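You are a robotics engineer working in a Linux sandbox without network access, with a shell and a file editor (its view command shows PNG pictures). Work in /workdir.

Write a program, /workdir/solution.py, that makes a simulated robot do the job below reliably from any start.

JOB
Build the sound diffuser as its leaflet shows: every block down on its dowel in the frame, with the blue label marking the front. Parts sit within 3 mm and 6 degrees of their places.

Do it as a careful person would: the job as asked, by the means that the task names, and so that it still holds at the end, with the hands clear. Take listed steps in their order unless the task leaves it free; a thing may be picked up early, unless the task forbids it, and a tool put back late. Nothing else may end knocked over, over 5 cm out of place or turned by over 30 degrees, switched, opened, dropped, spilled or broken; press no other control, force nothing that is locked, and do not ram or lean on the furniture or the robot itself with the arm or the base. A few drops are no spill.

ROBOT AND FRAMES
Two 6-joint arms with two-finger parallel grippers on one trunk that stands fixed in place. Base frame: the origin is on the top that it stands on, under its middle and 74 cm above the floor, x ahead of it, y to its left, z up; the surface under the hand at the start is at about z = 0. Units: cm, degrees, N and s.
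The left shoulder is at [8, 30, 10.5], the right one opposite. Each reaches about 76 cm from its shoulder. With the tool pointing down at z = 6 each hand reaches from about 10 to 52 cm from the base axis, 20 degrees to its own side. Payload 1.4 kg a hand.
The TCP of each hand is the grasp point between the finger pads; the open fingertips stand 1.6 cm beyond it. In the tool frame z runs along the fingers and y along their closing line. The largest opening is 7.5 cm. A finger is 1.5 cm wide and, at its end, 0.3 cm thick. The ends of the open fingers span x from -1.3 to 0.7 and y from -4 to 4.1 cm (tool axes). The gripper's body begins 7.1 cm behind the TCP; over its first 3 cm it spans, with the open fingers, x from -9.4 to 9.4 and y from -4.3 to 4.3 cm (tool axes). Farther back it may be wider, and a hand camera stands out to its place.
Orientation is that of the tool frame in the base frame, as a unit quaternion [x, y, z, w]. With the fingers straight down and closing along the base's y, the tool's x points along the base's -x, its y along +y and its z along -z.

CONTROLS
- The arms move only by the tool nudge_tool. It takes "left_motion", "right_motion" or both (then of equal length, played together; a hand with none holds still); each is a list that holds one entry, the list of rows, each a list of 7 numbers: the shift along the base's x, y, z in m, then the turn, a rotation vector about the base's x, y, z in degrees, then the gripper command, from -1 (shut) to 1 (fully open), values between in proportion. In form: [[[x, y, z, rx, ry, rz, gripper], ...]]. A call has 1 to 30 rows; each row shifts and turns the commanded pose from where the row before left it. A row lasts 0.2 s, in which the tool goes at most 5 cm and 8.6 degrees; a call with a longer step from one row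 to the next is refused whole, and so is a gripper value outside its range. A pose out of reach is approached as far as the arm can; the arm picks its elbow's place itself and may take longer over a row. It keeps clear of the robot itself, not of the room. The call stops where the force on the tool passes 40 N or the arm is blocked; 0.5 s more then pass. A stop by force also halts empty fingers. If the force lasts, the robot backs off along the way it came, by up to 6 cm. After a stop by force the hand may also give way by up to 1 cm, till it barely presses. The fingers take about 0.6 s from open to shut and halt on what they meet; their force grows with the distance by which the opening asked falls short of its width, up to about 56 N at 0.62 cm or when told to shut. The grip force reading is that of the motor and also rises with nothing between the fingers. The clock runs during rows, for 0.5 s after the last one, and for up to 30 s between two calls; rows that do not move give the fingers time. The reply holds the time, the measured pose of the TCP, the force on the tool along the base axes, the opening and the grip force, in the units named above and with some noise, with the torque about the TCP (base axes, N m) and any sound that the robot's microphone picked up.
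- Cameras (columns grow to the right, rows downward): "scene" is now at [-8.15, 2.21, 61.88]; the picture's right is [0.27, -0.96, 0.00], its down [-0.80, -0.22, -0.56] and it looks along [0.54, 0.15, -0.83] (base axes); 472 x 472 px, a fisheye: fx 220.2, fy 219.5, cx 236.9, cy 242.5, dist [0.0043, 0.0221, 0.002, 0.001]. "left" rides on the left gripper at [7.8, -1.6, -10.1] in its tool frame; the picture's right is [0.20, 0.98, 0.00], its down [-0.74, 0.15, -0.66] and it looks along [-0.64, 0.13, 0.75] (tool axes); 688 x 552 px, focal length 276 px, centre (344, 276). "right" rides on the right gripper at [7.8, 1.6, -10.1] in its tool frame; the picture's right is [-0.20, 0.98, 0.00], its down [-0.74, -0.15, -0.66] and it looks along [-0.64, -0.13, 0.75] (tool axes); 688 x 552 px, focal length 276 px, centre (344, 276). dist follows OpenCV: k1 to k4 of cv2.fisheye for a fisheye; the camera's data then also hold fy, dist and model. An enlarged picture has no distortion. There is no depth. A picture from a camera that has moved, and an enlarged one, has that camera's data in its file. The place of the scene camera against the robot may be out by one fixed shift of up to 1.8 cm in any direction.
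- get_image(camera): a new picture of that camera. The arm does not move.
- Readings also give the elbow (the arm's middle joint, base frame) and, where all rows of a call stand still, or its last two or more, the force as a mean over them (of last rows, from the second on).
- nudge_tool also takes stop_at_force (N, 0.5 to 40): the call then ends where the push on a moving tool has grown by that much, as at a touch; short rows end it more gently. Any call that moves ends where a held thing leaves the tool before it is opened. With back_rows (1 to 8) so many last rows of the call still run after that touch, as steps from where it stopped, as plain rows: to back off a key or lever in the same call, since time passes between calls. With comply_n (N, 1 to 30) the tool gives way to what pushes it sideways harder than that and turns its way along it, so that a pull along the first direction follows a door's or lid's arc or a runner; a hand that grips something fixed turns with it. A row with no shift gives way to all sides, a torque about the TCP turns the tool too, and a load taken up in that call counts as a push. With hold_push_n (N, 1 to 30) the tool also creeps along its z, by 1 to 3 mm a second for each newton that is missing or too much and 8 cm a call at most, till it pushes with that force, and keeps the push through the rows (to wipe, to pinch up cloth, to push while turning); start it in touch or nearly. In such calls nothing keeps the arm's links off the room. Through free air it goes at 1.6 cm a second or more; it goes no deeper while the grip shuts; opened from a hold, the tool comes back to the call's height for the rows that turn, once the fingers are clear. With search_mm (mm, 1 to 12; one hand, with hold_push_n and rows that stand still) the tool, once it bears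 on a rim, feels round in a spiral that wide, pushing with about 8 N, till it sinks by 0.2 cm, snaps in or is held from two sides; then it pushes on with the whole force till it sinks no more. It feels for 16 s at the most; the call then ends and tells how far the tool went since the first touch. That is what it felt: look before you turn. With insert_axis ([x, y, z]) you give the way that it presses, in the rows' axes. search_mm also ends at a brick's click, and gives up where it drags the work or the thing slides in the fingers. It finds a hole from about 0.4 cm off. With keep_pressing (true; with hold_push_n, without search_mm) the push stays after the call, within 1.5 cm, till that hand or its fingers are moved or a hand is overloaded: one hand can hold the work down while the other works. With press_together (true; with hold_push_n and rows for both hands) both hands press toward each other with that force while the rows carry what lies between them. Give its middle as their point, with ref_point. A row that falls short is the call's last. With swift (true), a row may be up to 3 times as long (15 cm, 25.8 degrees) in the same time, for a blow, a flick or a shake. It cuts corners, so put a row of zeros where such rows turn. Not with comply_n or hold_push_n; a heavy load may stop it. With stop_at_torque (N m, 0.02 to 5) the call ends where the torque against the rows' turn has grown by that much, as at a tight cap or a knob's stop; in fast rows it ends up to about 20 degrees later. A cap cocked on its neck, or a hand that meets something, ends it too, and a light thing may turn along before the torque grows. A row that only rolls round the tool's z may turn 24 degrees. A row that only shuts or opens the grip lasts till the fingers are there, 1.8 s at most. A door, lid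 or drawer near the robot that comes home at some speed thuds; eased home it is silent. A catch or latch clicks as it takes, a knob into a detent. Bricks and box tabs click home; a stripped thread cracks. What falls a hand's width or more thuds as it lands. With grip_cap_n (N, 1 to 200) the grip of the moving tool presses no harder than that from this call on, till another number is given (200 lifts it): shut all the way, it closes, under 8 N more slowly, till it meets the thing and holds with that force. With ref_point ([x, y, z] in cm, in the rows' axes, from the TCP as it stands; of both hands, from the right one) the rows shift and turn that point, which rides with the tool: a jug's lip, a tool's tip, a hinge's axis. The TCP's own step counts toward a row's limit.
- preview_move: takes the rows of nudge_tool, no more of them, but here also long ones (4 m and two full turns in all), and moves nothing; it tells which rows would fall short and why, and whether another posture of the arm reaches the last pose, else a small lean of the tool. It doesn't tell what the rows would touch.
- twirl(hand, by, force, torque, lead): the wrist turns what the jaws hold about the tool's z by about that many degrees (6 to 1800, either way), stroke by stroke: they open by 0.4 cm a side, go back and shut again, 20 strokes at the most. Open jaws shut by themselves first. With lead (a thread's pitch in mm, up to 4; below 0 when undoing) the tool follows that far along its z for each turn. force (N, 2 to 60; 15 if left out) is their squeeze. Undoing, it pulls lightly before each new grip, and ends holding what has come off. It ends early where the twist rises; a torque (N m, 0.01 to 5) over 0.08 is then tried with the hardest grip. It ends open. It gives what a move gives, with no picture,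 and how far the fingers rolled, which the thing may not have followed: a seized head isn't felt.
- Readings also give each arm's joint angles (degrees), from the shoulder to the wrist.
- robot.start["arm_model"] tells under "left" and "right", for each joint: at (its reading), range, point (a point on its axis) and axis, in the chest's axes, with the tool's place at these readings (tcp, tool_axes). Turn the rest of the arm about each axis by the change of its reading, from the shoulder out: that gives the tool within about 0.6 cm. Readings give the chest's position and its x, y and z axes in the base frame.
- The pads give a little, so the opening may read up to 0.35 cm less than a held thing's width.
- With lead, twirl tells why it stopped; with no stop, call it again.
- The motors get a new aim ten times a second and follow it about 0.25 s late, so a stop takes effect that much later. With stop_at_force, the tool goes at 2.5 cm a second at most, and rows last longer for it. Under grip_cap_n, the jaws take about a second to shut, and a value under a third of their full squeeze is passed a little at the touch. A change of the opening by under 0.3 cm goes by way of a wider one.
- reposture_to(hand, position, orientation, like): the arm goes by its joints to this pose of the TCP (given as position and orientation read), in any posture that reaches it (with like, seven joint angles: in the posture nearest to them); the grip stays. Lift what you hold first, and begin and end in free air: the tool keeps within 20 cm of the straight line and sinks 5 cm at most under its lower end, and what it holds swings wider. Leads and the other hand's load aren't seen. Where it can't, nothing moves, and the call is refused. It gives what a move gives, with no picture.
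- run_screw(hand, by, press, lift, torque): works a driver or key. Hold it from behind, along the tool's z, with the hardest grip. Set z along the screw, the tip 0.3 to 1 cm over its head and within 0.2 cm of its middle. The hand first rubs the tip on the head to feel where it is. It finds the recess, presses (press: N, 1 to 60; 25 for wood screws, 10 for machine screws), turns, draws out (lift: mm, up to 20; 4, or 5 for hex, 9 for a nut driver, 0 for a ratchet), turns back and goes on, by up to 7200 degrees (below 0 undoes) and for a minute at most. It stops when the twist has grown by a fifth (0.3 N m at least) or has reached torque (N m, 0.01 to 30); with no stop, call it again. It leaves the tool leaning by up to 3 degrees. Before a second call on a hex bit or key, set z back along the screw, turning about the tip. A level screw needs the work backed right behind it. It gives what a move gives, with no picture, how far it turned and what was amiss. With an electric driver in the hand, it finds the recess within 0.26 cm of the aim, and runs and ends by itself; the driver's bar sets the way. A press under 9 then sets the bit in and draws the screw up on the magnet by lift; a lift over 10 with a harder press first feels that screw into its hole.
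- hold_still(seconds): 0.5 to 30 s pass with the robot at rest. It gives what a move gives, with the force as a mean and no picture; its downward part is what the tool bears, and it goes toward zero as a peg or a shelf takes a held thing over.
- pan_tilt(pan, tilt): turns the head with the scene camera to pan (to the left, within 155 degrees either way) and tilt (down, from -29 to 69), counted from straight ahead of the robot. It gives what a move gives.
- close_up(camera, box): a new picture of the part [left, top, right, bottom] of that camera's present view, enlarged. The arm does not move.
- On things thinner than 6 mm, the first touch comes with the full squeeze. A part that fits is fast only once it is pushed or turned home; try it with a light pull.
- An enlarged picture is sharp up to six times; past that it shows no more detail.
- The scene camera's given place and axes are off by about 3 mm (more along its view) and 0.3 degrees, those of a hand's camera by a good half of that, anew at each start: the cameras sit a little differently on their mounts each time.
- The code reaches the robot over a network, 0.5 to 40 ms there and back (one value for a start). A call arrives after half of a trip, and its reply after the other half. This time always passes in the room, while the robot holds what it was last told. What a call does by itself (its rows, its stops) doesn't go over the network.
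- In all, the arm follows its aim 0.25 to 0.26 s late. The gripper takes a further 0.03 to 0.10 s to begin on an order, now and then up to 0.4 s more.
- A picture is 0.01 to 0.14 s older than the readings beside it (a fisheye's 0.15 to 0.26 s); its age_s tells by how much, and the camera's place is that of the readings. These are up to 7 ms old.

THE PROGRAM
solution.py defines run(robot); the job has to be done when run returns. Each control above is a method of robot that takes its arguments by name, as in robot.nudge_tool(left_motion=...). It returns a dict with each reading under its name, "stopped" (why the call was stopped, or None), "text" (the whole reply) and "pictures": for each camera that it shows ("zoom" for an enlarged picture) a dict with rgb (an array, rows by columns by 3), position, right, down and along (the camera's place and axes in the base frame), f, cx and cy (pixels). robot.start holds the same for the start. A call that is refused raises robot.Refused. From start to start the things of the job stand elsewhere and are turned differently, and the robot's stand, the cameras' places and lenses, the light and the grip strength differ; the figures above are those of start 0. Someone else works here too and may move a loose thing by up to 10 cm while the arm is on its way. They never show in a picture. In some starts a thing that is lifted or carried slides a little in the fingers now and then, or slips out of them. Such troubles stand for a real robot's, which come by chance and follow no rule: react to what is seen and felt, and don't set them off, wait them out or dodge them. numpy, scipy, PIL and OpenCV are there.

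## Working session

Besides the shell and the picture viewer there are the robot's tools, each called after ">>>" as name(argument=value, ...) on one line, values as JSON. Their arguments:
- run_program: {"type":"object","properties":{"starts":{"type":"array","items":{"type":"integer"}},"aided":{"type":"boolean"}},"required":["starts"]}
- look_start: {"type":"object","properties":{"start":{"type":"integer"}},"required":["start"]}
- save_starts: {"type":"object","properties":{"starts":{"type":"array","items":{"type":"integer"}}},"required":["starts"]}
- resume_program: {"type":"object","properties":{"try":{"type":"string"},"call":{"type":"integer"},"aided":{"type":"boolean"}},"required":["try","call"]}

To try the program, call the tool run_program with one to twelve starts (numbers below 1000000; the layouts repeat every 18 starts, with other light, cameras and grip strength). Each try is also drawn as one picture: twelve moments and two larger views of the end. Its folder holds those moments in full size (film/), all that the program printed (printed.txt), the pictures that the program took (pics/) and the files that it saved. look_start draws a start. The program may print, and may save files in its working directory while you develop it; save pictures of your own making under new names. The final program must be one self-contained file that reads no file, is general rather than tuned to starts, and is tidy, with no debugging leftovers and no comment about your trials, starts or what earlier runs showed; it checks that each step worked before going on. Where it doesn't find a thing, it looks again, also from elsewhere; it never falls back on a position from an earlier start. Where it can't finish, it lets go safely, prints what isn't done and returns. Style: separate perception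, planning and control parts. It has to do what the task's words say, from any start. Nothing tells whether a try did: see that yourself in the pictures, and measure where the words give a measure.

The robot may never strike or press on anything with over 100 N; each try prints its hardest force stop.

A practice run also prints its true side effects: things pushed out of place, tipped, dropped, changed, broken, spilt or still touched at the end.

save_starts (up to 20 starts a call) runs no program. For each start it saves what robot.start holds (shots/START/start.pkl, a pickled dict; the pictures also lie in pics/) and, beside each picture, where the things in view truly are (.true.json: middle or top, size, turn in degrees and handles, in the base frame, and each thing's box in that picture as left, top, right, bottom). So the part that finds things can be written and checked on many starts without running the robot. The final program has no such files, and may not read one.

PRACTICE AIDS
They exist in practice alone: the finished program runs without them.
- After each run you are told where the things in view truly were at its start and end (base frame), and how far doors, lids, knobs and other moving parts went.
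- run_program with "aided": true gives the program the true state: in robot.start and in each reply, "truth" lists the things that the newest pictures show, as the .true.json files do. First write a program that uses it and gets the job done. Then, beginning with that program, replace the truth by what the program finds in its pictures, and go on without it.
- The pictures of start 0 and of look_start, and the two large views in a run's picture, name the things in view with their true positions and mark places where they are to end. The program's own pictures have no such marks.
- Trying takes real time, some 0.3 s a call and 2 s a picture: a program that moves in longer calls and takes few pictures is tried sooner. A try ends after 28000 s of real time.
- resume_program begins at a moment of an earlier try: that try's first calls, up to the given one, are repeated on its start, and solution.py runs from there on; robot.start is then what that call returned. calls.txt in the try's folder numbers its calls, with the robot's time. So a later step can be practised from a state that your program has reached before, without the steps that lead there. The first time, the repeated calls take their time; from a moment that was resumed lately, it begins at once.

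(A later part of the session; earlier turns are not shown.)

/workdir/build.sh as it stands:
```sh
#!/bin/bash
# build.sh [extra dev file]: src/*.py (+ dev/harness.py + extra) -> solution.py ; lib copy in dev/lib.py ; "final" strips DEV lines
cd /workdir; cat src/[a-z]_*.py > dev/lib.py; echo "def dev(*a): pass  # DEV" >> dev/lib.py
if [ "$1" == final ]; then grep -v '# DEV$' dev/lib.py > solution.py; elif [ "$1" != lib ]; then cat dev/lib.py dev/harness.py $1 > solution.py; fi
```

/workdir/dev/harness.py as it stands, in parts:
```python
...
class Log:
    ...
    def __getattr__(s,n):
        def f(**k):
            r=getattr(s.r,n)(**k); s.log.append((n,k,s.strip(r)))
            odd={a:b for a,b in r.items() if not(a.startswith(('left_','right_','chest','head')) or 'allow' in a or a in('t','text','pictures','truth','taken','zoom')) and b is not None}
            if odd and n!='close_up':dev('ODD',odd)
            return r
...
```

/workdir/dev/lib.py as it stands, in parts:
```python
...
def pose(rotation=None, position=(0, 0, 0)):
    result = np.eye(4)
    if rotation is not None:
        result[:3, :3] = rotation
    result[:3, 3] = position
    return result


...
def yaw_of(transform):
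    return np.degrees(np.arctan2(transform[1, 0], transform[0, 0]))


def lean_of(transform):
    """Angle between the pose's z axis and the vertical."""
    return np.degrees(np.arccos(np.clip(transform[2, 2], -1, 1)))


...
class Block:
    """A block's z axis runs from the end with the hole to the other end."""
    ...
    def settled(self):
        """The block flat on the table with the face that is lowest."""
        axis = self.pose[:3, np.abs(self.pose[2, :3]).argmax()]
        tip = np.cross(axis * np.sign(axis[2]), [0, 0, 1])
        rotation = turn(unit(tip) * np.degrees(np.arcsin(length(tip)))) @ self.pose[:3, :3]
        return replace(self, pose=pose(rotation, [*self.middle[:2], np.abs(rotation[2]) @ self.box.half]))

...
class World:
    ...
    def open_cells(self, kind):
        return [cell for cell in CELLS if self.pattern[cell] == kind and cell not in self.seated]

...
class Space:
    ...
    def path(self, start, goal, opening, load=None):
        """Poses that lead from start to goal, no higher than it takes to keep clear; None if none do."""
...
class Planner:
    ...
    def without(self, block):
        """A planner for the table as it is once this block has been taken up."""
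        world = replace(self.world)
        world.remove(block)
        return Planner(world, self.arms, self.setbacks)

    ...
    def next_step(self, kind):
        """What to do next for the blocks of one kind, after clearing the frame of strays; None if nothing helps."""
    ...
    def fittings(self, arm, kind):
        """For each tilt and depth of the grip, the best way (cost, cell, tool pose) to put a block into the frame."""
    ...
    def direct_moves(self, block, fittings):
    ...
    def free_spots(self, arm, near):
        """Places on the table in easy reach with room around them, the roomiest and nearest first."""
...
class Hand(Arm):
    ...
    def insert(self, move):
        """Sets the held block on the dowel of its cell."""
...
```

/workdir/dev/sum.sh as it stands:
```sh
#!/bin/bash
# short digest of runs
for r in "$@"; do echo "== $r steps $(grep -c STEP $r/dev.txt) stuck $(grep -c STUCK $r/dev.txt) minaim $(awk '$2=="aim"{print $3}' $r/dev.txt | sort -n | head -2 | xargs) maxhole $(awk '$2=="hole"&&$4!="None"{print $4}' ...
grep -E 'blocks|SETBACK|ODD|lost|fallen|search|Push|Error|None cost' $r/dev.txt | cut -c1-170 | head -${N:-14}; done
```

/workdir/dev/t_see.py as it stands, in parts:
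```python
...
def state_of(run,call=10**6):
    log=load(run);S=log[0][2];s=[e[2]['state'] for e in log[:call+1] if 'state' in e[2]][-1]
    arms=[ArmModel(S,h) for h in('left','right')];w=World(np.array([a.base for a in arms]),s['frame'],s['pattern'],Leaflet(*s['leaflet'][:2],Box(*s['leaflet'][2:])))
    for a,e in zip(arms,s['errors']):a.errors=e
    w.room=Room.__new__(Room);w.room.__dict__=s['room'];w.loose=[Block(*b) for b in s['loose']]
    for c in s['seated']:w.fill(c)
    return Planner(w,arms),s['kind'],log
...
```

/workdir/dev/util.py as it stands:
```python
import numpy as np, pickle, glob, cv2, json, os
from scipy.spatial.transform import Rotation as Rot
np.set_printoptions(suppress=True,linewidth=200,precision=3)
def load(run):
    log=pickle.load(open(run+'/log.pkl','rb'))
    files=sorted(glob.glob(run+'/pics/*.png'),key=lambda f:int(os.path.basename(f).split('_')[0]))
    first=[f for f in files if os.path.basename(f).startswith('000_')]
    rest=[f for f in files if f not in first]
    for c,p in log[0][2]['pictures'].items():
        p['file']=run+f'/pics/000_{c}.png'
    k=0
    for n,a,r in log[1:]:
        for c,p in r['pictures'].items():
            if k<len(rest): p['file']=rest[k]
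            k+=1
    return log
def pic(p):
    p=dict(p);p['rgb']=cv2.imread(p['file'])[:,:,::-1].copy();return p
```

```bash
cd /workdir; grep STEP runs/015_start5/dev.txt | head -24 | cut -c1-200; N=20 dev/sum.sh runs/015_start5; ls runs/015_start5; cat dev/t_see.py | head -60
```

```text
45 STEP Move left cream [23.39 -9.92  1.4 ] 0 (3, 1) cost 2.7 tilt 5 z 2.6
80 STEP Move left cream [32.27 45.37  1.39] 0 (2, 2) cost 2.9 tilt 0 z 2.6
123 STEP Move left cream [39.17 29.05  1.4 ] 0 (1, 3) cost 3.3 tilt 10 z 2.6
158 STEP Move left cream [ 14.11 -15.95   1.4 ] 0 (4, 2) cost 3.8 tilt 15 z 2.6
200 STEP Move right cream [ 33.12 -16.96   1.39] 0 None cost 1.8 tilt 0 z 2.1
226 STEP Move right cream [ 30.38 -17.96   1.41] 0 None cost 1.8 tilt 0 z 2.1
252 STEP Move right cream [ 30.4  -18.13   1.41] 0 None cost 1.8 tilt 0 z 2.1
280 STEP Move right cream [ 30.35 -18.21   1.41] 0 None cost 1.8 tilt 0 z 2.1
305 STEP Move right cream [ 30.37 -18.35   1.41] 0 None cost 1.8 tilt 0 z 2.1
330 STEP Move right cream [ 30.46 -18.25   1.41] 0 None cost 1.8 tilt 0 z 2.1
356 STEP Move right cream [ 30.39 -18.34   1.41] 0 None cost 1.8 tilt 0 z 2.1
384 STEP Move right cream [ 30.36 -18.53   1.41] 0 None cost 1.8 tilt 0 z 2.1
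409 STEP Move right cream [ 30.42 -18.41   1.41] 0 None cost 1.8 tilt 0 z 2.1
434 STEP Move right cream [ 30.41 -18.47   1.41] 0 None cost 1.8 tilt 0 z 2.1
462 STEP Move right cream [ 30.36 -18.54   1.41] 0 None cost 1.8 tilt 0 z 2.1
488 STEP Move right cream [ 30.52 -18.31   1.42] 0 None cost 1.8 tilt 0 z 2.1
515 STEP Move right cream [ 30.42 -18.58   1.42] 0 None cost 1.8 tilt 0 z 2.1
541 STEP Move right cream [ 30.5  -18.54   1.42] 0 None cost 1.8 tilt 0 z 2.1
567 STEP Move right cream [ 30.5  -18.44   1.42] 0 None cost 1.8 tilt 0 z 2.1
593 STEP Move right cream [ 30.44 -18.48   1.41] 0 None cost 1.8 tilt 0 z 2.1
619 STEP Move right cream [ 30.5  -18.57   1.42] 0 None cost 1.8 tilt 0 z 2.1
646 STEP Move right cream [ 30.52 -18.42   1.42] 0 None cost 1.8 tilt 0 z 2.1
674 STEP Move right cream [ 30.5  -18.51   1.42] 0 None cost 1.8 tilt 0 z 2.1
702 STEP Move right cream [ 30.6  -18.51   1.42] 0 None cost 1.8 tilt 0 z 2.1
== runs/015_start5 steps 90 stuck 0 minaim 0.8 0.88 maxhole 0.2 0.6 2783 real time 4056 cpu 301
22 blocks 20 [43.31  9.06] -96.53726555184745 [0.6  0.67 0.69]
200 STEP Move right cream [ 33.12 -16.96   1.39] 0 None cost 1.8 tilt 0 z 2.1
226 STEP Move right cream [ 30.38 -17.96   1.41] 0 None cost 1.8 tilt 0 z 2.1
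252 STEP Move right cream [ 30.4  -18.13   1.41] 0 None cost 1.8 tilt 0 z 2.1
280 STEP Move right cream [ 30.35 -18.21   1.41] 0 None cost 1.8 tilt 0 z 2.1
305 STEP Move right cream [ 30.37 -18.35   1.41] 0 None cost 1.8 tilt 0 z 2.1
330 STEP Move right cream [ 30.46 -18.25   1.41] 0 None cost 1.8 tilt 0 z 2.1
356 STEP Move right cream [ 30.39 -18.34   1.41] 0 None cost 1.8 tilt 0 z 2.1
384 STEP Move right cream [ 30.36 -18.53   1.41] 0 None cost 1.8 tilt 0 z 2.1
409 STEP Move right cream [ 30.42 -18.41   1.41] 0 None cost 1.8 tilt 0 z 2.1
434 STEP Move right cream [ 30.41 -18.47   1.41] 0 None cost 1.8 tilt 0 z 2.1
462 STEP Move right cream [ 30.36 -18.54   1.41] 0 None cost 1.8 tilt 0 z 2.1
488 STEP Move right cream [ 30.52 -18.31   1.42] 0 None cost 1.8 tilt 0 z 2.1
515 STEP Move right cream [ 30.42 -18.58   1.42] 0 None cost 1.8 tilt 0 z 2.1
541 STEP Move right cream [ 30.5  -18.54   1.42] 0 None cost 1.8 tilt 0 z 2.1
567 STEP Move right cream [ 30.5  -18.44   1.42] 0 None cost 1.8 tilt 0 z 2.1
593 STEP Move right cream [ 30.44 -18.48   1.41] 0 None cost 1.8 tilt 0 z 2.1
619 STEP Move right cream [ 30.5  -18.57   1.42] 0 None cost 1.8 tilt 0 z 2.1
646 STEP Move right cream [ 30.52 -18.42   1.42] 0 None cost 1.8 tilt 0 z 2.1
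674 STEP Move right cream [ 30.5  -18.51   1.42] 0 None cost 1.8 tilt 0 z 2.1
calls.txt
dev.txt
film
film.png
log.pkl
pics
printed.txt
solution.py
import sys,time;sys.path.insert(0,'dev')
from util import load,pic
from lib import *
np.set_printoptions(suppress=True,precision=2,linewidth=200)
def draw(v,w):
    im=v.rgb[:,:,::-1].copy();im[v.usable==0]//=2;im[v.usable==0]+=np.uint8([80,0,0])
    for b in w.boxes()+[w.leaflet.box]:
        for e in v.project(b.corners()[BOX_EDGES]):cv2.line(im,tuple(e[0].round().astype(int)),tuple(e[1].round().astype(int)),(0,255,0))
    for m,col in((w.room.to_clutter==0,(255,0,255)),(w.room.to_edge==.5,(0,0,255))):
        for u in v.project(np.c_[GRID[m],np.zeros(m.sum())]):cv2.circle(im,tuple(u.astype(int)),1,col)
    return im
def world_of(run,verbose=False):
    log=load(run);S=log[0][2];t0=time.time()
    k=max(i for i,e in enumerate(log[:30]) if e[0]=='pan_tilt')
    p=stitch([pic(r['pictures']['zoom']) for n,_,r in itertools.takewhile(lambda e:e[0]=='close_up',log[k+2:])][:8]);v=View(p,camera_pose(p),colour_gain(p['rgb']))
    arms=[ArmModel(S,h) for h in('left','right')];AB=sum([a.boxes(a.parked) for a in arms],[])
    w=World(np.array([a.base for a in arms]));F=find_frame(v,w);w.frame=flat_pose(*F[:2,3],0,yaw_of(F));v.pose=w.frame@inverse(F)@v.pose
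    for b in AB:v.paint(v.usable,b.corners(),0)
    w.leaflet=find_leaflet(v);w.room=Room(v,w.bases,[])
    find_standing_blocks(v,w)
    R=read_leaflet(v,w.leaflet,w.loose_boxes());w.pattern=pattern_from(R)
    w.room=Room(v,w.bases,w.boxes()+[w.leaflet.box])
    if not verbose:return w,S
    print(run,'/'.join(''.join('corb?'[R.get((i,j),4)] for i in range(5)) for j in(3,2,1,0)),R.get('label below'),w.leaflet.box.half[0].round(1),len(w.loose),np.sort([b.q for b in w.loose])[:3],round(time.time()-t0))
    return cv2.resize(draw(v,w),(720,520),interpolation=cv2.INTER_AREA)
if __name__=='__main__':
    ims=[world_of(r,True) for r in sys.argv[1:]];ims+=[0*ims[0]]*(len(ims)%2)
    cv2.imwrite('v/a.png',np.vstack([np.hstack(ims[i:i+2]) for i in range(0,len(ims),2)]))
def state_of(run,call=10**6):
    log=load(run);S=log[0][2];s=[e[2]['state'] for e in log[:call+1] if 'state' in e[2]][-1]
    arms=[ArmModel(S,h) for h in('left','right')];w=World(np.array([a.base for a in arms]),s['frame'],s['pattern'],Leaflet(*s['leaflet'][:2],Box(*s['leaflet'][2:])))
    for a,e in zip(arms,s['errors']):a.errors=e
    w.room=Room.__new__(Room);w.room.__dict__=s['room'];w.loose=[Block(*b) for b in s['loose']]
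    for c in s['seated']:w.fill(c)
    return Planner(w,arms),s['kind'],log
def view_of(log,i):
    r=log[i][2];f=r['fits'][0];return View(pic(list(r['pictures'].values())[0]),f['cam'],f['gain'])
```

```bash
cd /workdir; ./build.sh lib; cat > /tmp/a.py <<'E'
import sys;sys.path.insert(0,'dev')
from t_see import *
p,kind,log=state_of('runs/015_start5',226)
w=p.world
print([a.base for a in p.arms],w.frame[:2,3],w.open_cells(kind))
fit={a:p.fittings(a,kind) for a in p.arms}
for a in p.arms:print(a.hand,{k:(round(v[0],1),v[1]) for k,v in fit[a].items()})
b=[b for b in w.loose if b.kind==kind][0];print(b.middle,yaw_of(b.pose))
print([(m.arm.hand,m.cost) for m in p.direct_moves(b,fit)])
m=p.next_step(kind);print(m.target[:3,3],yaw_of(m.target))
af=p.without(b)
print([(x.arm.hand,x.cost,180-lean_of(x.block.pose@x.grasp)) for x in af.direct_moves(Block(kind,m.target).settled(),fit)])
for a in p.arms:
  for near in ((b.middle+w.frame[:3,3])/2,w.bases.mean(axis=0)+[18,0,0]):print(a.hand,np.array(af.free_spots(a,near)).tolist())
E
python3 /tmp/a.py; grep STEP runs/015_start5/dev.txt | tail -8 | cut -c1-200
```

```text
[array([ 7.44, 30.1 ,  0.  ]), array([  7.23, -29.34,   0.  ])] [43.33  9.06] [(0, 0)]
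left {(-15, 0.65): (np.float64(4.1), (0, 0)), (-10, 0.65): (np.float64(3.5), (0, 0)), (-5, 0.65): (np.float64(3.0), (0, 0)), (0, 0.65): (np.float64(2.6), (0, 0)), (5, 0.65): (np.float64(2.8), (0, 0)), (10, 0.65): (np.float64(3.4), (0, 0)), (15, 0.65): (np.float64(4.2), (0, 0))}
right {}
[ 30.38 -17.96   1.41] 0.2071981713748761
[]
[ 30.  -18.    1.4] 0.0
[('left', np.float64(7.5608929459208944), np.float64(15.000000000213845))]
left [[22.0, -12.0], [22.0, 8.0], [16.0, -12.0], [14.0, 6.0], [10.0, -10.0], [28.0, 8.0], [40.0, 32.0], [30.0, 44.0], [20.0, 42.0], [36.0, 36.0]]
left [[22.0, 8.0], [20.0, -12.0], [14.0, 6.0], [14.0, -12.0], [28.0, 8.0], [24.0, -8.0], [10.0, -8.0], [20.0, 42.0], [26.0, 44.0], [40.0, 32.0]]
right [[36.0, -18.0], [30.0, -18.0], [24.0, -16.0], [20.0, -12.0], [22.0, 8.0], [36.0, -24.0], [26.0, -22.0], [42.0, -26.0], [10.0, -12.0], [14.0, 6.0]]
right [[22.0, 8.0], [20.0, -12.0], [24.0, -16.0], [10.0, -12.0], [30.0, -18.0], [36.0, -18.0], [24.0, -22.0], [14.0, 6.0], [36.0, -24.0], [42.0, -26.0]]
2513 STEP Move right cream [ 30.4  -19.13   1.38] 0 None cost 1.9 tilt 0 z 2.1
2548 STEP Move right cream [ 30.34 -19.19   1.38] 0 None cost 1.9 tilt 0 z 2.1
2582 STEP Move right cream [ 30.36 -19.21   1.38] 0 None cost 1.9 tilt 0 z 2.1
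2616 STEP Move right cream [ 30.24 -19.26   1.39] 0 None cost 1.8 tilt 0 z 2.1
2650 STEP Move right cream [ 30.41 -19.34   1.38] 0 None cost 1.9 tilt 0 z 2.1
2680 STEP Move left cream [ 30.  -18.    1.4] 0 (0, 0) cost 7.6 tilt 15 z 2.9
2715 STEP Move left orange [48.03 37.65  2.4 ] 0 (2, 0) cost 1.7 tilt 15 z 4.1
2750 STEP Move left orange [28.74 16.91  2.38] 0 (4, 0) cost 1.9 tilt 15 z 4.6
```

View /workdir/runs/015_start5/film.png

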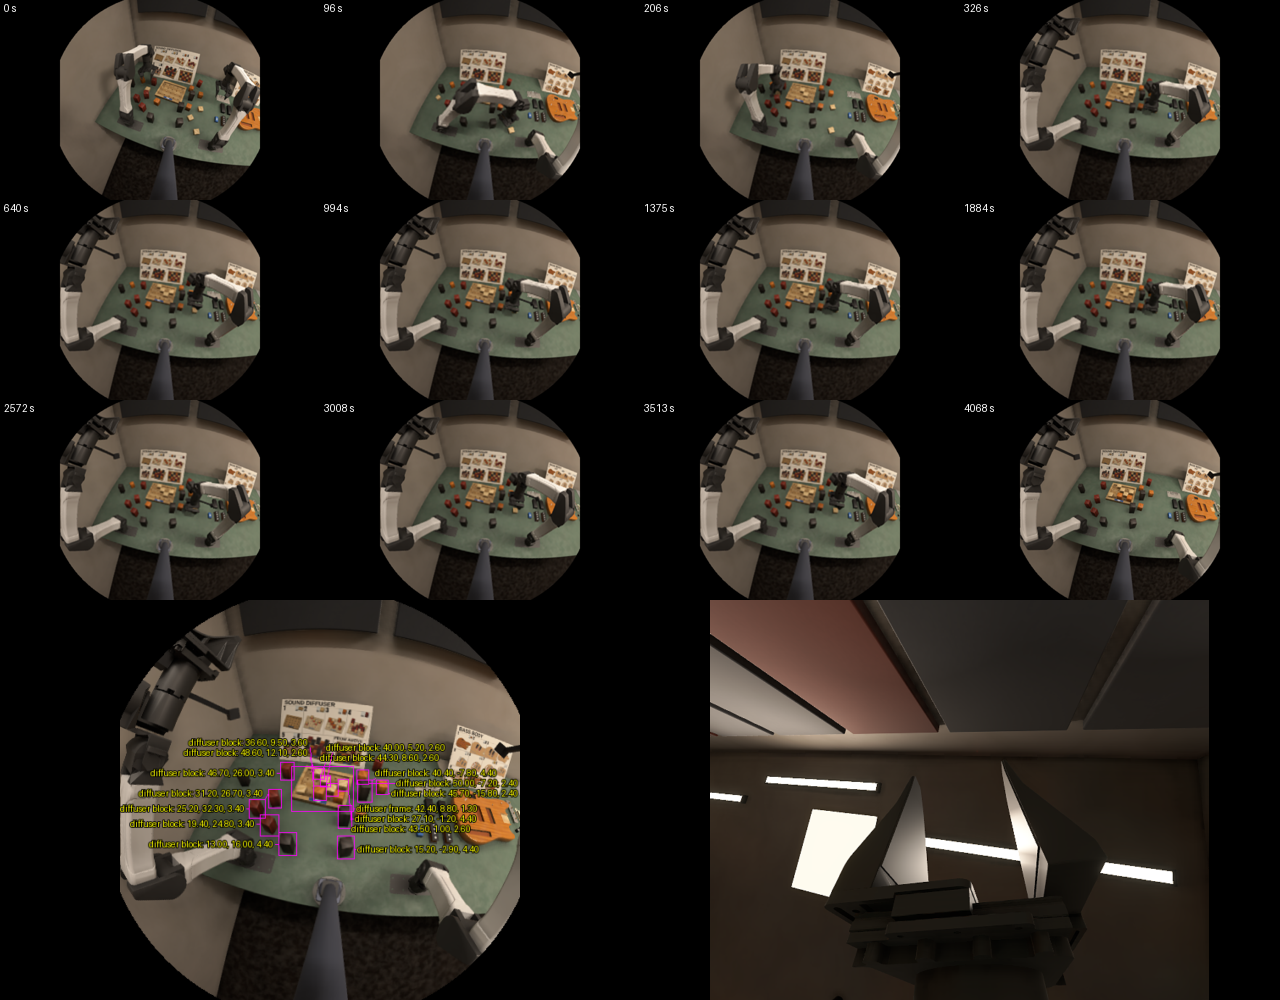

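```bash
cd /workdir; N=24 dev/sum.sh runs/015_start9; N=12 dev/sum.sh runs/015_start14 runs/015_start12;  N=14 dev/sum.sh runs/015_start35 runs/015_start1 runs/015_start7
```

```text
== runs/015_start9 steps 15 stuck 5 minaim 0.85 0.86 maxhole 0.1 0.1 661 real time 1325 cpu 91
22 blocks 20 [41.54 14.84] -93.86491324371558 [0.68 0.7  0.7 ]
185 STEP Move right cream [ 39.65 -15.01   1.39] 0 None cost 2.5 tilt 24 z 2.0
610 SETBACK the block has caught on something
612 STEP Move left red [37.08 11.84  7.52] 17 None cost 2.0 tilt 40 z 9.6
635 fallen [(0, [38.2, 16.0, 1.4], 0, 0.8), (0, [37.1, 12.4, 1.4], 0, 0.73), (0, [34.5, 16.7, 1.4], 0, 0.65), (0, [36.6, 15.6, 4.6], 54, np.float64(0.62))]
635 fallen [(0, [38.1, 16.0, 1.4], 0, 0.84), (0, [34.5, 16.8, 1.4], 0, 0.61), (0, [41.8, 14.8, 1.4], 0, 0.53), (0, [36.2, 16.3, 1.4], 0, 0.51)]
637 fallen [(0, [64.3, -59.4, 1.4], 0, 0.34), (0, [52.6, -69.6, 1.4], 0, 0.28), (0, [52.7, -73.1, 1.4], 0, 0.21), (0, [50.1, -68.8, 1.5], 0, 0.18)]
637 hand search 1
639 fallen [(0, [25.6, -54.4, 1.4], 0, 0.28), (0, [52.1, -62.6, 1.4], 0, 0.26), (0, [51.4, -64.2, 1.4], 0, 0.26), (0, [53.3, -64.0, 1.3], 0, np.float64(0.26))]
639 hand search 1
641 fallen [(0, [64.4, -56.5, 1.4], 0, 0.62), (0, [65.9, -56.5, 1.4], 0, 0.41), (0, [66.9, -56.7, 1.4], 0, 0.34), (0, [65.7, -51.7, 1.4], 0, 0.24)]
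641 hand search 0
649 fallen [(0, [38.2, 16.0, 1.4], 0, 0.8), (0, [37.1, 12.4, 1.4], 0, 0.72), (0, [34.5, 16.7, 1.4], 0, 0.65), (0, [36.6, 15.6, 4.5], 55, np.float64(0.64))]
649 fallen [(0, [38.1, 16.0, 1.4], 0, 0.84), (0, [34.5, 16.8, 1.4], 0, 0.62), (0, [36.5, 15.2, 4.6], 54, np.float64(0.53)), (0, [41.8, 14.8, 1.4], 0, 0.5)]
651 fallen [(0, [56.0, -62.1, 1.4], 0, 0.48), (0, [55.4, -62.7, 1.4], 0, 0.39), (0, [54.3, -61.6, 1.4], 0, 0.31), (0, [54.2, -63.4, 1.4], 0, 0.31)]
651 hand search 1
653 fallen [(0, [67.9, -58.9, 1.5], 0, 0.4), (0, [64.3, -58.3, 1.4], 0, 0.39), (0, [65.9, -57.9, 1.4], 0, 0.38), (0, [61.1, -60.9, 1.4], 0, 0.2)]
653 hand search 1
655 fallen [(0, [63.8, -58.4, 1.4], 0, 0.35), (0, [66.8, -54.2, 1.4], 0, 0.34), (0, [67.3, -57.1, 1.4], 0, 0.33), (0, [65.1, -59.2, 1.4], 0, 0.32)]
655 hand search 1
658 fallen [(0, [42.2, 16.7, 6.4], 70, np.float64(0.55)), (0, [42.4, 14.3, 4.2], 69, np.float64(0.43)), (0, [51.3, -58.9, 1.5], 0, 0.37), (0, [50.5, -57.0, 1.5], 0, 0.32)
658 hand search 1
660 hand search 0
== runs/015_start14 steps 90 stuck 0 minaim 0.14 0.14 maxhole -0.0 0.1 1640 real time 2599 cpu 458
12 blocks 20 [35.58  3.99] -98.21120475727223 [0.67 0.68 0.7 ]
183 STEP Push right cream [ 14.9  -22.81   1.39] 0 0 cost 8.1 tilt 18 z 2.4
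196 lost 0 [ 15.33 -20.35   1.39] 0.33
202 STEP Push right cream [ 14.66 -21.12   1.39] 0 0 cost 8.9 tilt 25 z 2.3
215 lost 0 [ 10.83 -17.91   1.39] 0.15
221 STEP Move left cream [ 12.82 -17.78   1.39] 0 None cost 9.5 tilt 16 z 2.9
224 SETBACK the block is not where it was
238 STEP Move left cream [ 12.82 -17.78   1.39] 0 None cost 12.5 tilt 16 z 2.9
241 SETBACK the block is not where it was
255 STEP Move left cream [ 12.82 -17.78   1.39] 0 None cost 15.5 tilt 16 z 2.9
258 SETBACK the block is not where it was
272 STEP Move left cream [ 12.82 -17.78   1.39] 0 None cost 18.5 tilt 16 z 2.9
== runs/015_start12 steps 79 stuck 0 minaim 0.0 0.01 maxhole 0.1 0.2 2282 real time 4441 cpu 805
22 blocks 19 [43.23  7.74] -89.03239979908025 [0.71 0.73 0.75]
45 hand search 1
47 hand search 1
49 hand search 1
52 hand search 1
55 hand search 1
57 hand search 1
63 SETBACK the block is not where it was
75 fallen [(0, [46.6, 0.6, 4.0], 56, np.float64(0.52)), (0, [46.5, 0.9, 4.1], 62, np.float64(0.5)), (0, [44.9, 0.1, 3.8], 13, np.float64(0.48)), (0, [46.7, 3.5, 3.7], 46,
75 fallen [(0, [44.4, -0.4, 4.5], 86, np.float64(0.56)), (0, [45.2, 0.1, 4.0], 21, np.float64(0.53)), (0, [37.3, 5.4, 4.7], 50, np.float64(0.47)), (0, [33.6, 12.8, 4.6], 
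77 fallen [(0, [64.3, -64.1, 1.4], 0, 0.35), (0, [54.7, -68.5, 1.4], 0, 0.29), (0, [27.9, -59.4, 1.4], 0, 0.25), (0, [65.1, -59.1, 1.4], 0, 0.24)]
77 hand search 1
== runs/015_start35 steps 91 stuck 1 minaim 0.74 0.77 maxhole 0.3 0.4 858 real time 1594 cpu 130
12 blocks 20 [33.46  1.76] -169.71690925104775 [0.68 0.72 0.74]
175 STEP Move right black [ 21.83 -25.16   4.39] 0 None cost 1.5 tilt 8 z 8.1
198 STEP Push right cream [ 14.57 -27.17   1.39] 0 0 cost 8.2 tilt 37 z 2.3
210 lost 0 [ 13.7  -22.25   1.39] 0.24
216 STEP Move left black [ 15.66 -10.82   4.39] 0 None cost 1.5 tilt 16 z 8.1
242 STEP Move right cream [ 14.86 -22.72   1.38] 0 None cost 2.6 tilt 16 z 2.0
338 ODD {'stopped': 'stopped in row 7 (left hand): the force on the tool passed its limit at 45 N (the readings are from after the stop); the commanded pose is now the me
338 SETBACK the block has caught on something
339 ODD {'stops so far': '1, the hardest at 45 N'}
340 ODD {'stops so far': '1, the hardest at 45 N'}
340 STEP Move left orange [26.73  6.28  7.24] 6 None cost 3.3 tilt 42 z 7.9
341 ODD {'stops so far': '1, the hardest at 45 N'}
343 ODD {'stops so far': '1, the hardest at 45 N'}
344 ODD {'stops so far': '1, the hardest at 45 N'}
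== runs/015_start1 steps 23 stuck 0 minaim 0.84 0.86 maxhole 0.1 0.2 984 real time 1611 cpu 76
22 blocks 20 [33.03 10.39] -94.4979554338873 [0.69 0.69 0.73]
187 STEP Move right cream [ 15.48 -22.27   1.39] 0 None cost 1.8 tilt 0 z 2.1
843 SETBACK the left arm has no free way
857 ODD {'stopped': 'stopped in row 2 (left hand): the force on the tool passed its limit at 40 N (the readings are from after the stop); the commanded pose is now the me
858 ODD {'stops so far': '1, the hardest at 40 N'}
859 ODD {'stops so far': '1, the hardest at 40 N'}
861 ODD {'stops so far': '1, the hardest at 40 N'}
863 ODD {'stops so far': '1, the hardest at 40 N'}
865 ODD {'stops so far': '1, the hardest at 40 N'}
867 ODD {'stops so far': '1, the hardest at 40 N'}
869 ODD {'stops so far': '1, the hardest at 40 N'}
870 ODD {'stops so far': '1, the hardest at 40 N'}
871 ODD {'stops so far': '1, the hardest at 40 N'}
872 ODD {'stops so far': '1, the hardest at 40 N'}
== runs/015_start7 steps 23 stuck 0 minaim 0.0 0.85 maxhole 0.3 0.6 1020 real time 1614 cpu 74
12 blocks 19 [37.12  4.07] -89.45234581691138 [0.66 0.71 0.72]
35 hand search 1
37 hand search 1
39 hand search 1
41 hand search 1
44 hand search 1
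46 hand search 0
200 STEP Move left cream [12.62 36.59  1.41] 0 None cost 4.9 tilt 32 z 2.0
210 SETBACK the left arm has no free way
211 STEP Move left cream [12.73 36.59  4.05] 1 None cost 1.7 tilt 31 z 4.5
342 SETBACK the block is not where it was
```

```bash
cd /workdir; sed -i "s/or 'allow' in a/or 'allow' in a or 'so far' in a/" dev/harness.py; awk '$1>=545 && $1<=634' runs/015_start9/dev.txt | cut -c1-170 | grep -v ' sink' | head -120
```

```text
547   held 0.93 [-0.01  0.03  0.03  0.49 -0.08 -0.12] 0.94 [-0.05  0.04  0.06  1.08  1.23 -0.19]
547   frame 0.77 1030 [-0.02  0.03  0.06 -0.14 -0.17 -0.12]
547   FOOT [ 0.03  0.58  9.63  0.21 -0.34  0.61] [-2.6   0.97 -1.96]
549   held 0.88 [ 0.03 -0.01 -0.05  0.59 -0.01  0.06]
549   frame 0.67 850 [ 0.01 -0.12  0.05 -0.1  -0.03 -0.08]
549   FOOT [-0.3  -0.24  8.61 -0.74 -0.13  0.46] [ 4.58 -2.56  1.77]
551   held 0.93 [ 0.01 -0.01 -0.02  0.34  0.    0.19]
551   frame 0.76 788 [-0.04  0.   -0.04  0.24  0.11  0.15]
551   FOOT [-0.09 -0.    8.67 -0.3  -0.58  0.1 ] [-2.73  1.63 -1.36]
553   held 0.9 [ 0.01 -0.01 -0.02  0.26  0.03  0.17]
553   frame 0.74 780 [ 0.01  0.02 -0.02  0.04  0.02  0.08]
553   FOOT [-0.03  0.11  8.41 -0.16 -0.72 -0.  ] [-0.04 -0.21  1.03]
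560   held 0.97 [ 0.   -0.   -0.01  0.24 -0.06  0.06]
560   frame 0.71 761 [ 0.06 -0.03  0.08 -0.1  -0.14 -0.13]
560   FOOT [ 0.12 -0.36  6.05 -0.79 -0.2  -0.4 ] [ 4.7  -2.07  1.28]
562   held 0.97 [-0.   -0.    0.    0.18 -0.04  0.05]
562   frame 0.74 755 [ 0.03  0.05 -0.04 -0.07 -0.16 -0.09]
562   FOOT [ 0.22 -0.06  6.42 -0.05 -0.15 -0.26] [ 4.43 -1.6   0.65]
569   held 0.97 [ 0.03 -0.01 -0.03  0.15  0.07 -0.14]
569   frame 0.67 716 [0.07 0.13 0.02 0.12 0.1  0.36]
569   FOOT [ 0.1  -0.08  4.18  0.19 -0.34 -0.24] [ 4.08 -2.74  1.05]
574   held 0.96 [-0.03  0.01  0.02  0.01 -0.26  0.04]
574   frame 0.64 731 [-0.02  0.   -0.17  0.1   0.51  0.01]
574   FOOT [ 0.14  0.24  3.9   1.49 -0.49 -0.14] [-0.63  0.57 10.98]
576   held 0.33 [-0.03  0.02 -0.05 -0.03 -0.06  0.02] 0.95 [ 0.42  0.02 -0.41 -0.38 10.94  0.26]
576  SLID 0.95 [ 0.42  0.02 -0.41 -0.38 10.94  0.26]
576   frame 0.56 581 [-0.16 -0.11 -0.04 -0.03  0.26 -0.35]
576   FOOT [ 0.2   0.26  3.61 -7.79 -0.23  0.53] [ 0.79  0.6  14.76]
579   held 0.68 [ 0.19  0.01 -0.14 -0.23  0.25  0.38] 0.97 [ 0.1   0.   -0.17  0.11  5.04  0.31]
579  SLID 0.97 [ 0.1   0.   -0.17  0.11  5.04  0.31]
579   frame 0.62 586 [-0.01 -0.   -0.02  0.08 -0.02  0.05]
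579   FOOT [  0.2    0.2    3.54 -12.16  -0.42   0.32] [ 1.4  0.2 15. ]
579  STUCK at 2.5 [0. 0.]
581   held 0.38 [ 0.09  0.03 -0.02 -0.24  0.1   0.26] 0.92 [ 0.17 -0.02 -0.32  0.2   6.94  0.25]
581  SLID 0.92 [ 0.17 -0.02 -0.32  0.2   6.94  0.25]
581   frame 0.53 440 [ 0.   -0.06 -0.05  0.05  0.25 -0.02]
581   FOOT [ 0.25  0.28  3.78 -4.67 -0.73  0.67] [ 2.37  0.06 13.35]
583   held 0.67 [ 0.12  0.04 -0.05 -0.63  0.29  0.78] 0.9 [ 0.    0.04 -0.13 -0.13  5.74  0.2 ]
583  SLID 0.9 [ 0.    0.04 -0.13 -0.13  5.74  0.2 ]
583   frame 0.55 440 [-0.06  0.02 -0.08  0.23  0.36  0.34]
583   FOOT [ 0.2   0.34  3.81 -3.74 -0.75  0.43] [ 1.51  0.22 15.53]
586   held 1.0 [ 0.09 -0.02 -0.07  0.02  0.23  0.12]
586   frame 0.61 411 [-0.06 -0.    0.03  0.05  0.05 -0.1 ]
586   FOOT [ 0.2   0.47  3.74 -3.39 -0.63  0.53] [ 1.   1.4 14. ]
586  STUCK at 2.5 [0. 0.]
588   held 1.0 [-0.01  0.01 -0.03 -0.14  0.08  0.27]
588   frame 0.61 399 [ 0.03 -0.02 -0.07  0.02  0.12  0.02]
588   FOOT [ 0.18  0.59  3.84  1.54 -0.39  0.95] [ 1.8   1.74 16.84]
590   held 0.81 [-0.03  0.04 -0.05 -0.25  0.14  0.52]
590   frame 0.18 387 [-0.08  0.03  0.02  0.22 -0.    0.55]
590   FOOT [0.09 0.67 3.2  1.53 0.27 0.53] [ 0.3   3.21 19.54]
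593   held 0.32 [ 0.06  0.08  0.01 -0.26  0.12  0.58] 1.0 [ 0.05  0.   -0.29 -0.02  7.31  0.06]
593  SLID 1.0 [ 0.05  0.   -0.29 -0.02  7.31  0.06]
593   frame 0.18 374 [-0.02  0.03  0.    0.2  -0.05  0.22]
593   FOOT [ 0.19  0.4   3.32 -5.12  0.19  0.62] [ 0.5  3.4 18.5]
593  STUCK at 2.5 [0.14 0.14]
595   held 1.0 [-0.07  0.02 -0.08 -0.14  0.13  0.4 ]
595   frame 0.21 360 [ 0.03  0.05 -0.04 -0.11 -0.21  0.34]
595   FOOT [ 0.08  0.48  3.6   1.28 -0.84  0.33] [ 6.11  0.7  15.18]
597   held 1.0 [-0.06  0.02 -0.07 -0.12  0.1   0.33]
597   frame 0.18 292 [-0.02  0.05 -0.01 -0.25 -0.08  0.37]
597   FOOT [-0.01  0.49  3.11  0.87  0.08  0.47] [ 2.71  3.33 18.62]
600   held 1.0 [-0.08  0.02 -0.09 -0.11  0.12  0.33]
600   frame 0.16 294 [ 0.04  0.   -0.03 -0.31  0.01  0.1 ]
600   FOOT [-0.02  0.57  3.1   1.25  0.16  0.62] [ 4.8  1.6 19.4]
600  STUCK at 2.5 [-0.14  0.14]
602   held 1.0 [-0.06  0.02 -0.07 -0.12  0.12  0.36]
602   frame 0.18 324 [-0.07 -0.09  0.02 -0.22  0.05 -0.22]
602   FOOT [-0.05  0.58  3.2   1.4  -0.1   0.54] [ 4.74  0.78 16.84]
604   held 1.0 [-0.05  0.01 -0.05 -0.12  0.12  0.37]
604   frame 0.2 313 [ 0.13  0.1   0.01  0.36 -0.19  0.06]
604   FOOT [-0.03  0.46  3.1   1.51 -0.11  0.05] [ 7.72 -0.11 19.07]
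607   held 1.0 [-0.04  0.02 -0.05 -0.13  0.11  0.38]
607   frame 0.23 349 [-0.07 -0.11 -0.    0.01  0.21 -0.84]
607   FOOT [-0.04  0.53  3.02  1.71 -0.11  0.  ] [ 6.5  0.4 20. ]
607  STUCK at 2.5 [-0.14 -0.14]
609   held 1.0 [-0.04  0.01 -0.05 -0.11  0.11  0.33]
609   frame 0.18 314 [-0.06 -0.07  0.01 -0.07  0.37 -0.25]
609   FOOT [ 0.    0.32  2.99  0.62  0.47 -0.09] [ 7.27  2.47 22.88]
610 SETBACK the block has caught on something
612 STEP Move left red [37.08 11.84  7.52] 17 None cost 2.0 tilt 40 z 9.6
614   held 0.61 [ 0.05 -0.03 -0.19  0.25  0.12 -0.46] 0.98 [ 0.22 -0.04 -0.23 -0.49  5.15 -0.7 ]
614  SLID 0.98 [ 0.22 -0.04 -0.23 -0.49  5.15 -0.7 ]
627 frame 0.11 [ -6.2    1.37 -11.  ]
628 frame 0.82 [0.06 0.05 0.01]
628 seat (2, 2) 0.73 [-0.04  6.54]
628 seat (4, 1) 0.81 [-0.    4.61]
```

```bash
cd /workdir; awk '$1>=530 && $1<=578' runs/015_start9/dev.txt | cut -c1-170 | grep -E ' sink|STEP'; python3 dev/show.py runs/015_start9 3 0.7 562 569 574 576 588 590
```

```text
536 STEP Move left red [30.96 32.75  3.39] 0 (3, 2) cost 3.0 tilt 20 z 6.6
554     sink [-0.5  0.1  1.7] [-0.14 -0.06 -0.24]
555     sink [ 1.5 -1.1  1.1] [-0.12 -0.12 -0.07]
556     sink [ 0.4 -0.4 -0.1] [-0.2  -0.06 -0.14]
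557     sink [ 3.2 -1.9  0.4] [-0.2  -0.12 -0.03]
558     sink [ 3.2 -1.2  0.7] [-0.2  -0.07 -0.04]
563     sink [ 4.4 -2.2  0.5] [-0.18  0.13  0.04]
564     sink [ 5.4 -2.2  0.7] [-0.21  0.13  0.05]
565     sink [ 3.3 -2.5  1.3] [-0.24  0.14  0.04]
566     sink [ 4.5 -2.8  0.8] [-0.18  0.14  0.05]
567     sink [ 3.5 -2.4 -0.4] [-0.22  0.15 -0.04]
570     sink [ 4.5 -1.7  1.4] [-0.2   0.14  0.03]
571     sink [ 3.7 -2.5  4.6] [-0.29  0.15 -0.13]
572     sink [ 3.2 -1.5  6.7] [-0.34  0.19 -0.32]
577     sink [ 1.5 -1.1 17.2] [-1.66  0.68 -1.29]
```

View /workdir/v/a.png

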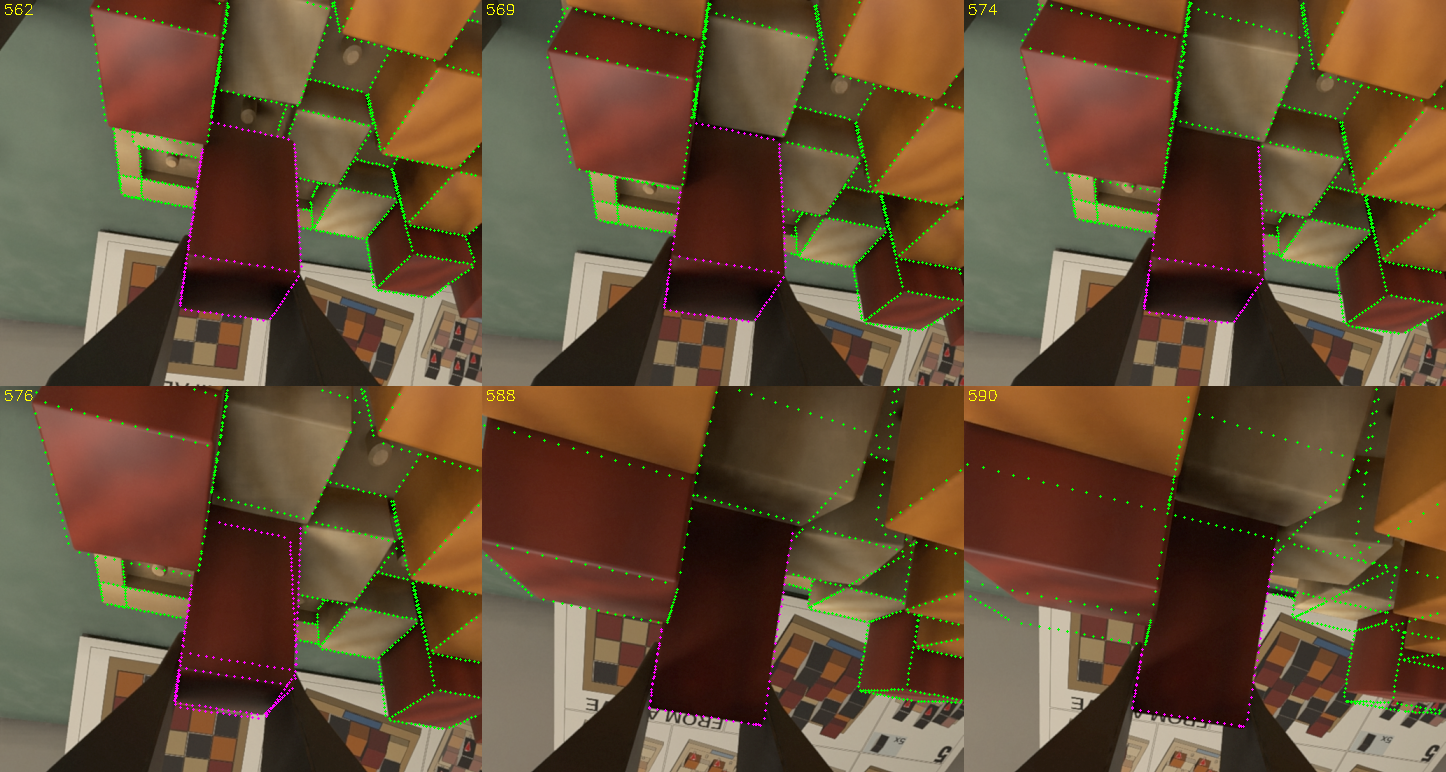

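```bash
cd /workdir; awk '$1>=318 && $1<=362' runs/015_start35/dev.txt | grep -v 'so far.: .[12], the hardest at 45 N.}$' | cut -c1-210 ; awk '$1>=362' runs/015_start35/dev.txt | grep -E 'STEP|SETBACK|stopped|fallen|lost' | cut -c1-200| head -22
```

```text
319   held 0.92 [-0.02  0.04  0.03 -0.05  0.2   0.13]
319   frame 0.81 518 [-0.   -0.02  0.   -0.06  0.02 -0.02]
319   FOOT [ 0.08 -0.09  4.54 -0.17 -0.1   0.01] [ 0.23 -0.02  1.1 ]
320     sink [-0.9  0.4  0.8] [-0.1  -0.04 -0.3 ]
321     sink [0.3 0.2 0.7] [-0.04 -0.06 -0.29]
322     sink [-0.3  0.1  1.4] [-0.01 -0.07 -0.28]
323     sink [-0.1  0.4  0.1] [-0.1   0.04 -0.28]
325   held 0.83 [ 0.    0.02  0.01  0.28  0.04 -0.01]
325   frame 0.81 480 [ 0.01 -0.    0.01 -0.02  0.03 -0.  ]
325   FOOT [ 0.13 -0.15  2.65 -0.11 -0.09 -0.06] [-0.42  0.47  0.69]
327   held 0.71 [ 0.01  0.   -0.01 -0.06  0.18  0.03]
327   frame 0.8 473 [ 0.11  0.08 -0.01 -0.01  0.    0.15]
327   FOOT [ 0.01  0.06  2.84 -0.02  0.05 -0.21] [-0.11  0.01  0.98]
328     sink [-0.4  0.2  1.8] [-0.1  -0.04 -0.26]
329     sink [ 0.  -1.3  0.7] [-0.1  -0.02 -0.35]
330     sink [0.1 0.1 1.2] [-0.07 -0.07 -0.36]
331     sink [-0.2  0.2  0.8] [-0.01 -0.06 -0.33]
332     sink [-1.1  0.6  1.1] [-0.05 -0.05 -0.33]
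333     sink [-0.2 -0.1  0.6] [-0.04 -0.05 -0.38]
334     sink [ 0.3 -1.1 12.5] [ 0.03  0.01 -0.5 ]
336   held 0.66 [-0.03  0.02  0.02 -0.   -0.1   0.04] 0.83 [-0.19 -0.05 -0.77  0.32 27.51 -0.2 ]
336  SLID 0.83 [-0.19 -0.05 -0.77  0.32 27.51 -0.2 ]
336   frame 0.74 400 [-0.05 -0.07  0.02  0.   -0.06 -0.14]
336   FOOT [  0.08  -1.09   2.3  -27.4   -0.24  -0.09] [ 1.  -1.3  3.5]
336  STUCK at 2.5 [0. 0.]
338 ODD {'stopped': 'stopped in row 7 (left hand): the force on the tool passed its limit at 45 N (the readings are from after the stop); the commanded pose is now the measured one', 'stops so far': '1, the har
338 SETBACK the block has caught on something
340 STEP Move left orange [26.73  6.28  7.24] 6 None cost 3.3 tilt 42 z 7.9
342   held 0.29 [-0.   -0.01  0.01 -0.05 -0.    0.09] 0.72 [ 0.62  0.17 -0.24  0.04  7.27  0.54]
342  SLID 0.72 [ 0.62  0.17 -0.24  0.04  7.27  0.54]
344     sink [-3.2 -1.1 10.9] [ 0.17 -0.44 -0.  ]
349 frame 0.8 [ 0.   -0.01  0.03]
349 seat (3, 1) 0.8 [  0.08 -11.11]
356 fallen [(0, [30.2, 2.9, 1.4], 0, 0.84), (0, [28.8, 2.9, 3.6], 2, np.float64(0.8)), (0, [28.7, 2.9, 3.7], 2, np.float64(0.79)), (0, [28.7, 2.9, 3.7], 3, np.float64(0.78))]
357 STEP Move right cream [28.79  2.9   3.63] 2 None cost 2.5 tilt 0 z 4.3
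360 aim 0.84 [ 0.52  0.17 -1.21 -1.37  0.17 -2.07]
360 hole 0 -0.2 None
391 fallen [(0, [34.6, -1.2, 1.4], 0, 0.9), (0, [26.6, -6.4, 4.5], 74, np.float64(0.58)), (0, [33.3, -1.1, 4.5], 76, np.float64(0.5)), (0, [37.8, 9.7, 1.4], 0, 0.48)]
391 fallen [(0, [34.6, -1.2, 1.4], 0, 0.9), (0, [37.8, 9.7, 1.4], 0, 0.48), (0, [23.5, 6.2, 1.4], 0, 0.41), (0, [67.7, -6.3, 1.4], 0, 0.39)]
394 fallen [(0, [40.1, -67.1, 1.4], 0, 0.17)]
397 fallen []
400 fallen []
403 fallen [(0, [41.3, 2.5, 4.8], 67, np.float64(0.59)), (0, [40.8, -0.1, 1.4], 0, 0.51), (0, [41.5, -0.1, 4.4], 94, np.float64(0.46)), (0, [41.4, 2.1, 4.6], 66, np.float64(0.45))]
406 fallen [(0, [25.3, -71.7, 1.4], 0, 0.2), (0, [24.9, -72.7, 1.4], 0, 0.15), (0, [24.9, -74.3, 1.4], 0, 0.13)]
409 fallen []
411 STEP Move right cream [ 14.  -12.    1.4] 0 (3, 1) cost 2.2 tilt 10 z 2.6
463 fallen [(0, [34.6, -1.2, 1.4], 0, 0.91), (0, [32.9, -1.2, 3.7], 0, np.float64(0.81)), (0, [32.9, -1.2, 3.7], 0, np.float64(0.81)), (0, [33.0, -1.2, 3.6], 0, np.float64(0.81))]
463 fallen []
463 fallen [(1, [42.0, 19.4, 3.2], 43, np.float64(0.84)), (1, [41.7, 19.3, 3.3], 40, np.float64(0.8)), (1, [42.1, 19.4, 3.0], 42, np.float64(0.79)), (1, [42.0, 19.4, 3.1], 42, np.float64(0.73))]
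464 STEP Move right cream [32.94 -1.21  3.72] 0 None cost 2.0 tilt 8 z 4.4
490 STEP Move right cream [ 31.92 -21.75   1.39] 0 (2, 2) cost 2.7 tilt 20 z 2.6
526 STEP Move right orange [ 25.31 -13.77   2.37] 0 (3, 3) cost 1.8 tilt 10 z 4.6
569 STEP Move left orange [50.7  27.95  2.39] 0 (2, 0) cost 1.9 tilt 15 z 4.1
605 STEP Move right orange [ 48.8  -14.23   2.39] 0 (4, 0) cost 1.9 tilt 15 z 4.1
647 STEP Move right orange [ 44.04 -25.32   2.37] 0 (0, 2) cost 2.3 tilt 20 z 4.5
691 STEP Move left orange [42.02 19.39  3.15] 43 None cost 1.3 tilt 32 z 5.2
716 STEP Move left orange [41.71 27.83  2.38] 0 (1, 1) cost 2.8 tilt 20 z 4.5
763 STEP Move left red [15.77 11.96  3.37] 0 (4, 1) cost 1.6 tilt 15 z 6.1
775 SETBACK the block has slid too far in the fingers
```

```bash
cd /workdir; python3 dev/show.py runs/015_start35 3 0.6 327 336 342 349 360 391; awk '$1>=763 && $1<800' runs/015_start35/dev.txt | grep -v 'so far.: .[12], the hardest at 45 N.}$' | cut -c1-200| head -32;  grep 'stopped' runs/015_start35/dev.txt | cut -c1-150; grep -E '^(390|391|462|463) (seat|frame)' runs/015_start35/dev.txt
```

```text
763 STEP Move left red [15.77 11.96  3.37] 0 (4, 1) cost 1.6 tilt 15 z 6.1
765 aim 0.8 [ 0.1  -0.22 -0.09  0.6   0.57 -0.17]
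765 hole 2 -0.1 None
771 at 0.77 [ 0.03 -0.02  0.09  0.12  0.04 -0.07] [ 0.01  0.09 -0.03  0.51 -0.14 -0.02]
772 closed 3.67
775   held 0.35 [-0.11 -0.01  0.04  0.5  -0.04 -0.18] 0.62 [ -0.06   0.05   0.37   0.19 -45.75  -0.55]
775  SLID 0.62 [ -0.06   0.05   0.37   0.19 -45.75  -0.55]
775   frame 0.8 1114 [ 1.29 -0.05  0.05 -0.19 -0.15 -1.55]
775   FOOT [ 2.95  1.26  7.49 42.78 -3.08  4.9 ] [-5.26  2.22 -0.87]
775 SETBACK the block has slid too far in the fingers
777 STEP Move left red [24.92  0.66 14.33] 45 None cost 4.6 tilt 15 z 17.4
779   held 0.47 [-0.05 -0.    0.05  0.11 -0.03 -0.25] 0.64 [ -2.83  -0.03  -1.09   0.63 -45.25  -0.63]
779  SLID 0.64 [ -2.83  -0.03  -1.09   0.63 -45.25  -0.63]
781 ODD {'stopped': 'stopped in row 4 (left hand): the force on the tool passed its limit at 42 N (the readings are from after the stop); the commanded pose is now the measured one', 'stops so far': '
781 SETBACK the left arm was stopped: stopped in row 4 (left hand): the force on the tool passed its limit at 42 N (the readings are from after the stop); the commanded pose is now the measured one
782 STEP Move left red [14.22 11.94  4.41] 36 None cost 6.2 tilt 41 z 7.3
782 SETBACK the left arm has no free way
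783 STEP Move left red [14.22 11.94  4.41] 36 None cost 6.3 tilt 41 z 7.3
784 SETBACK the left arm was stopped: row 1 (row 1: joint 4 at its end (1 is at the shoulder); short by 0.5 cm and 2.0 degrees)
785 STEP Move left red [14.19 11.95  4.42] 35 None cost 9.2 tilt 41 z 7.3
785 SETBACK the left arm has no free way
786 STEP Move left red [14.19 11.95  4.42] 35 None cost 9.3 tilt 41 z 7.3
786 SETBACK the left arm has no free way
787 STEP Move left red [14.19 11.95  4.42] 35 None cost 9.9 tilt 41 z 7.3
787 SETBACK the left arm has no free way
788 STEP Move left red [14.19 11.95  4.42] 35 None cost 12.2 tilt 41 z 7.3
788 SETBACK the left arm has no free way
789 STEP Move left red [14.19 11.95  4.42] 35 None cost 12.3 tilt 41 z 7.3
789 SETBACK the left arm has no free way
790 STEP Move left red [14.19 11.95  4.42] 35 None cost 12.9 tilt 41 z 7.3
790 SETBACK the left arm has no free way
791 STEP Move left red [14.19 11.95  4.42] 35 None cost 15.2 tilt 41 z 7.3
338 ODD {'stopped': 'stopped in row 7 (left hand): the force on the tool passed its limit at 45 N (the readings are from after the stop); the commande
781 ODD {'stopped': 'stopped in row 4 (left hand): the force on the tool passed its limit at 42 N (the readings are from after the stop); the commande
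781 SETBACK the left arm was stopped: stopped in row 4 (left hand): the force on the tool passed its limit at 42 N (the readings are from after the st
784 SETBACK the left arm was stopped: row 1 (row 1: joint 4 at its end (1 is at the shoulder); short by 0.5 cm and 2.0 degrees)
856 SETBACK the left arm was stopped: row 1 (row 1: joint 4 at its end (1 is at the shoulder); short by 0.4 cm and 2.0 degrees)
```

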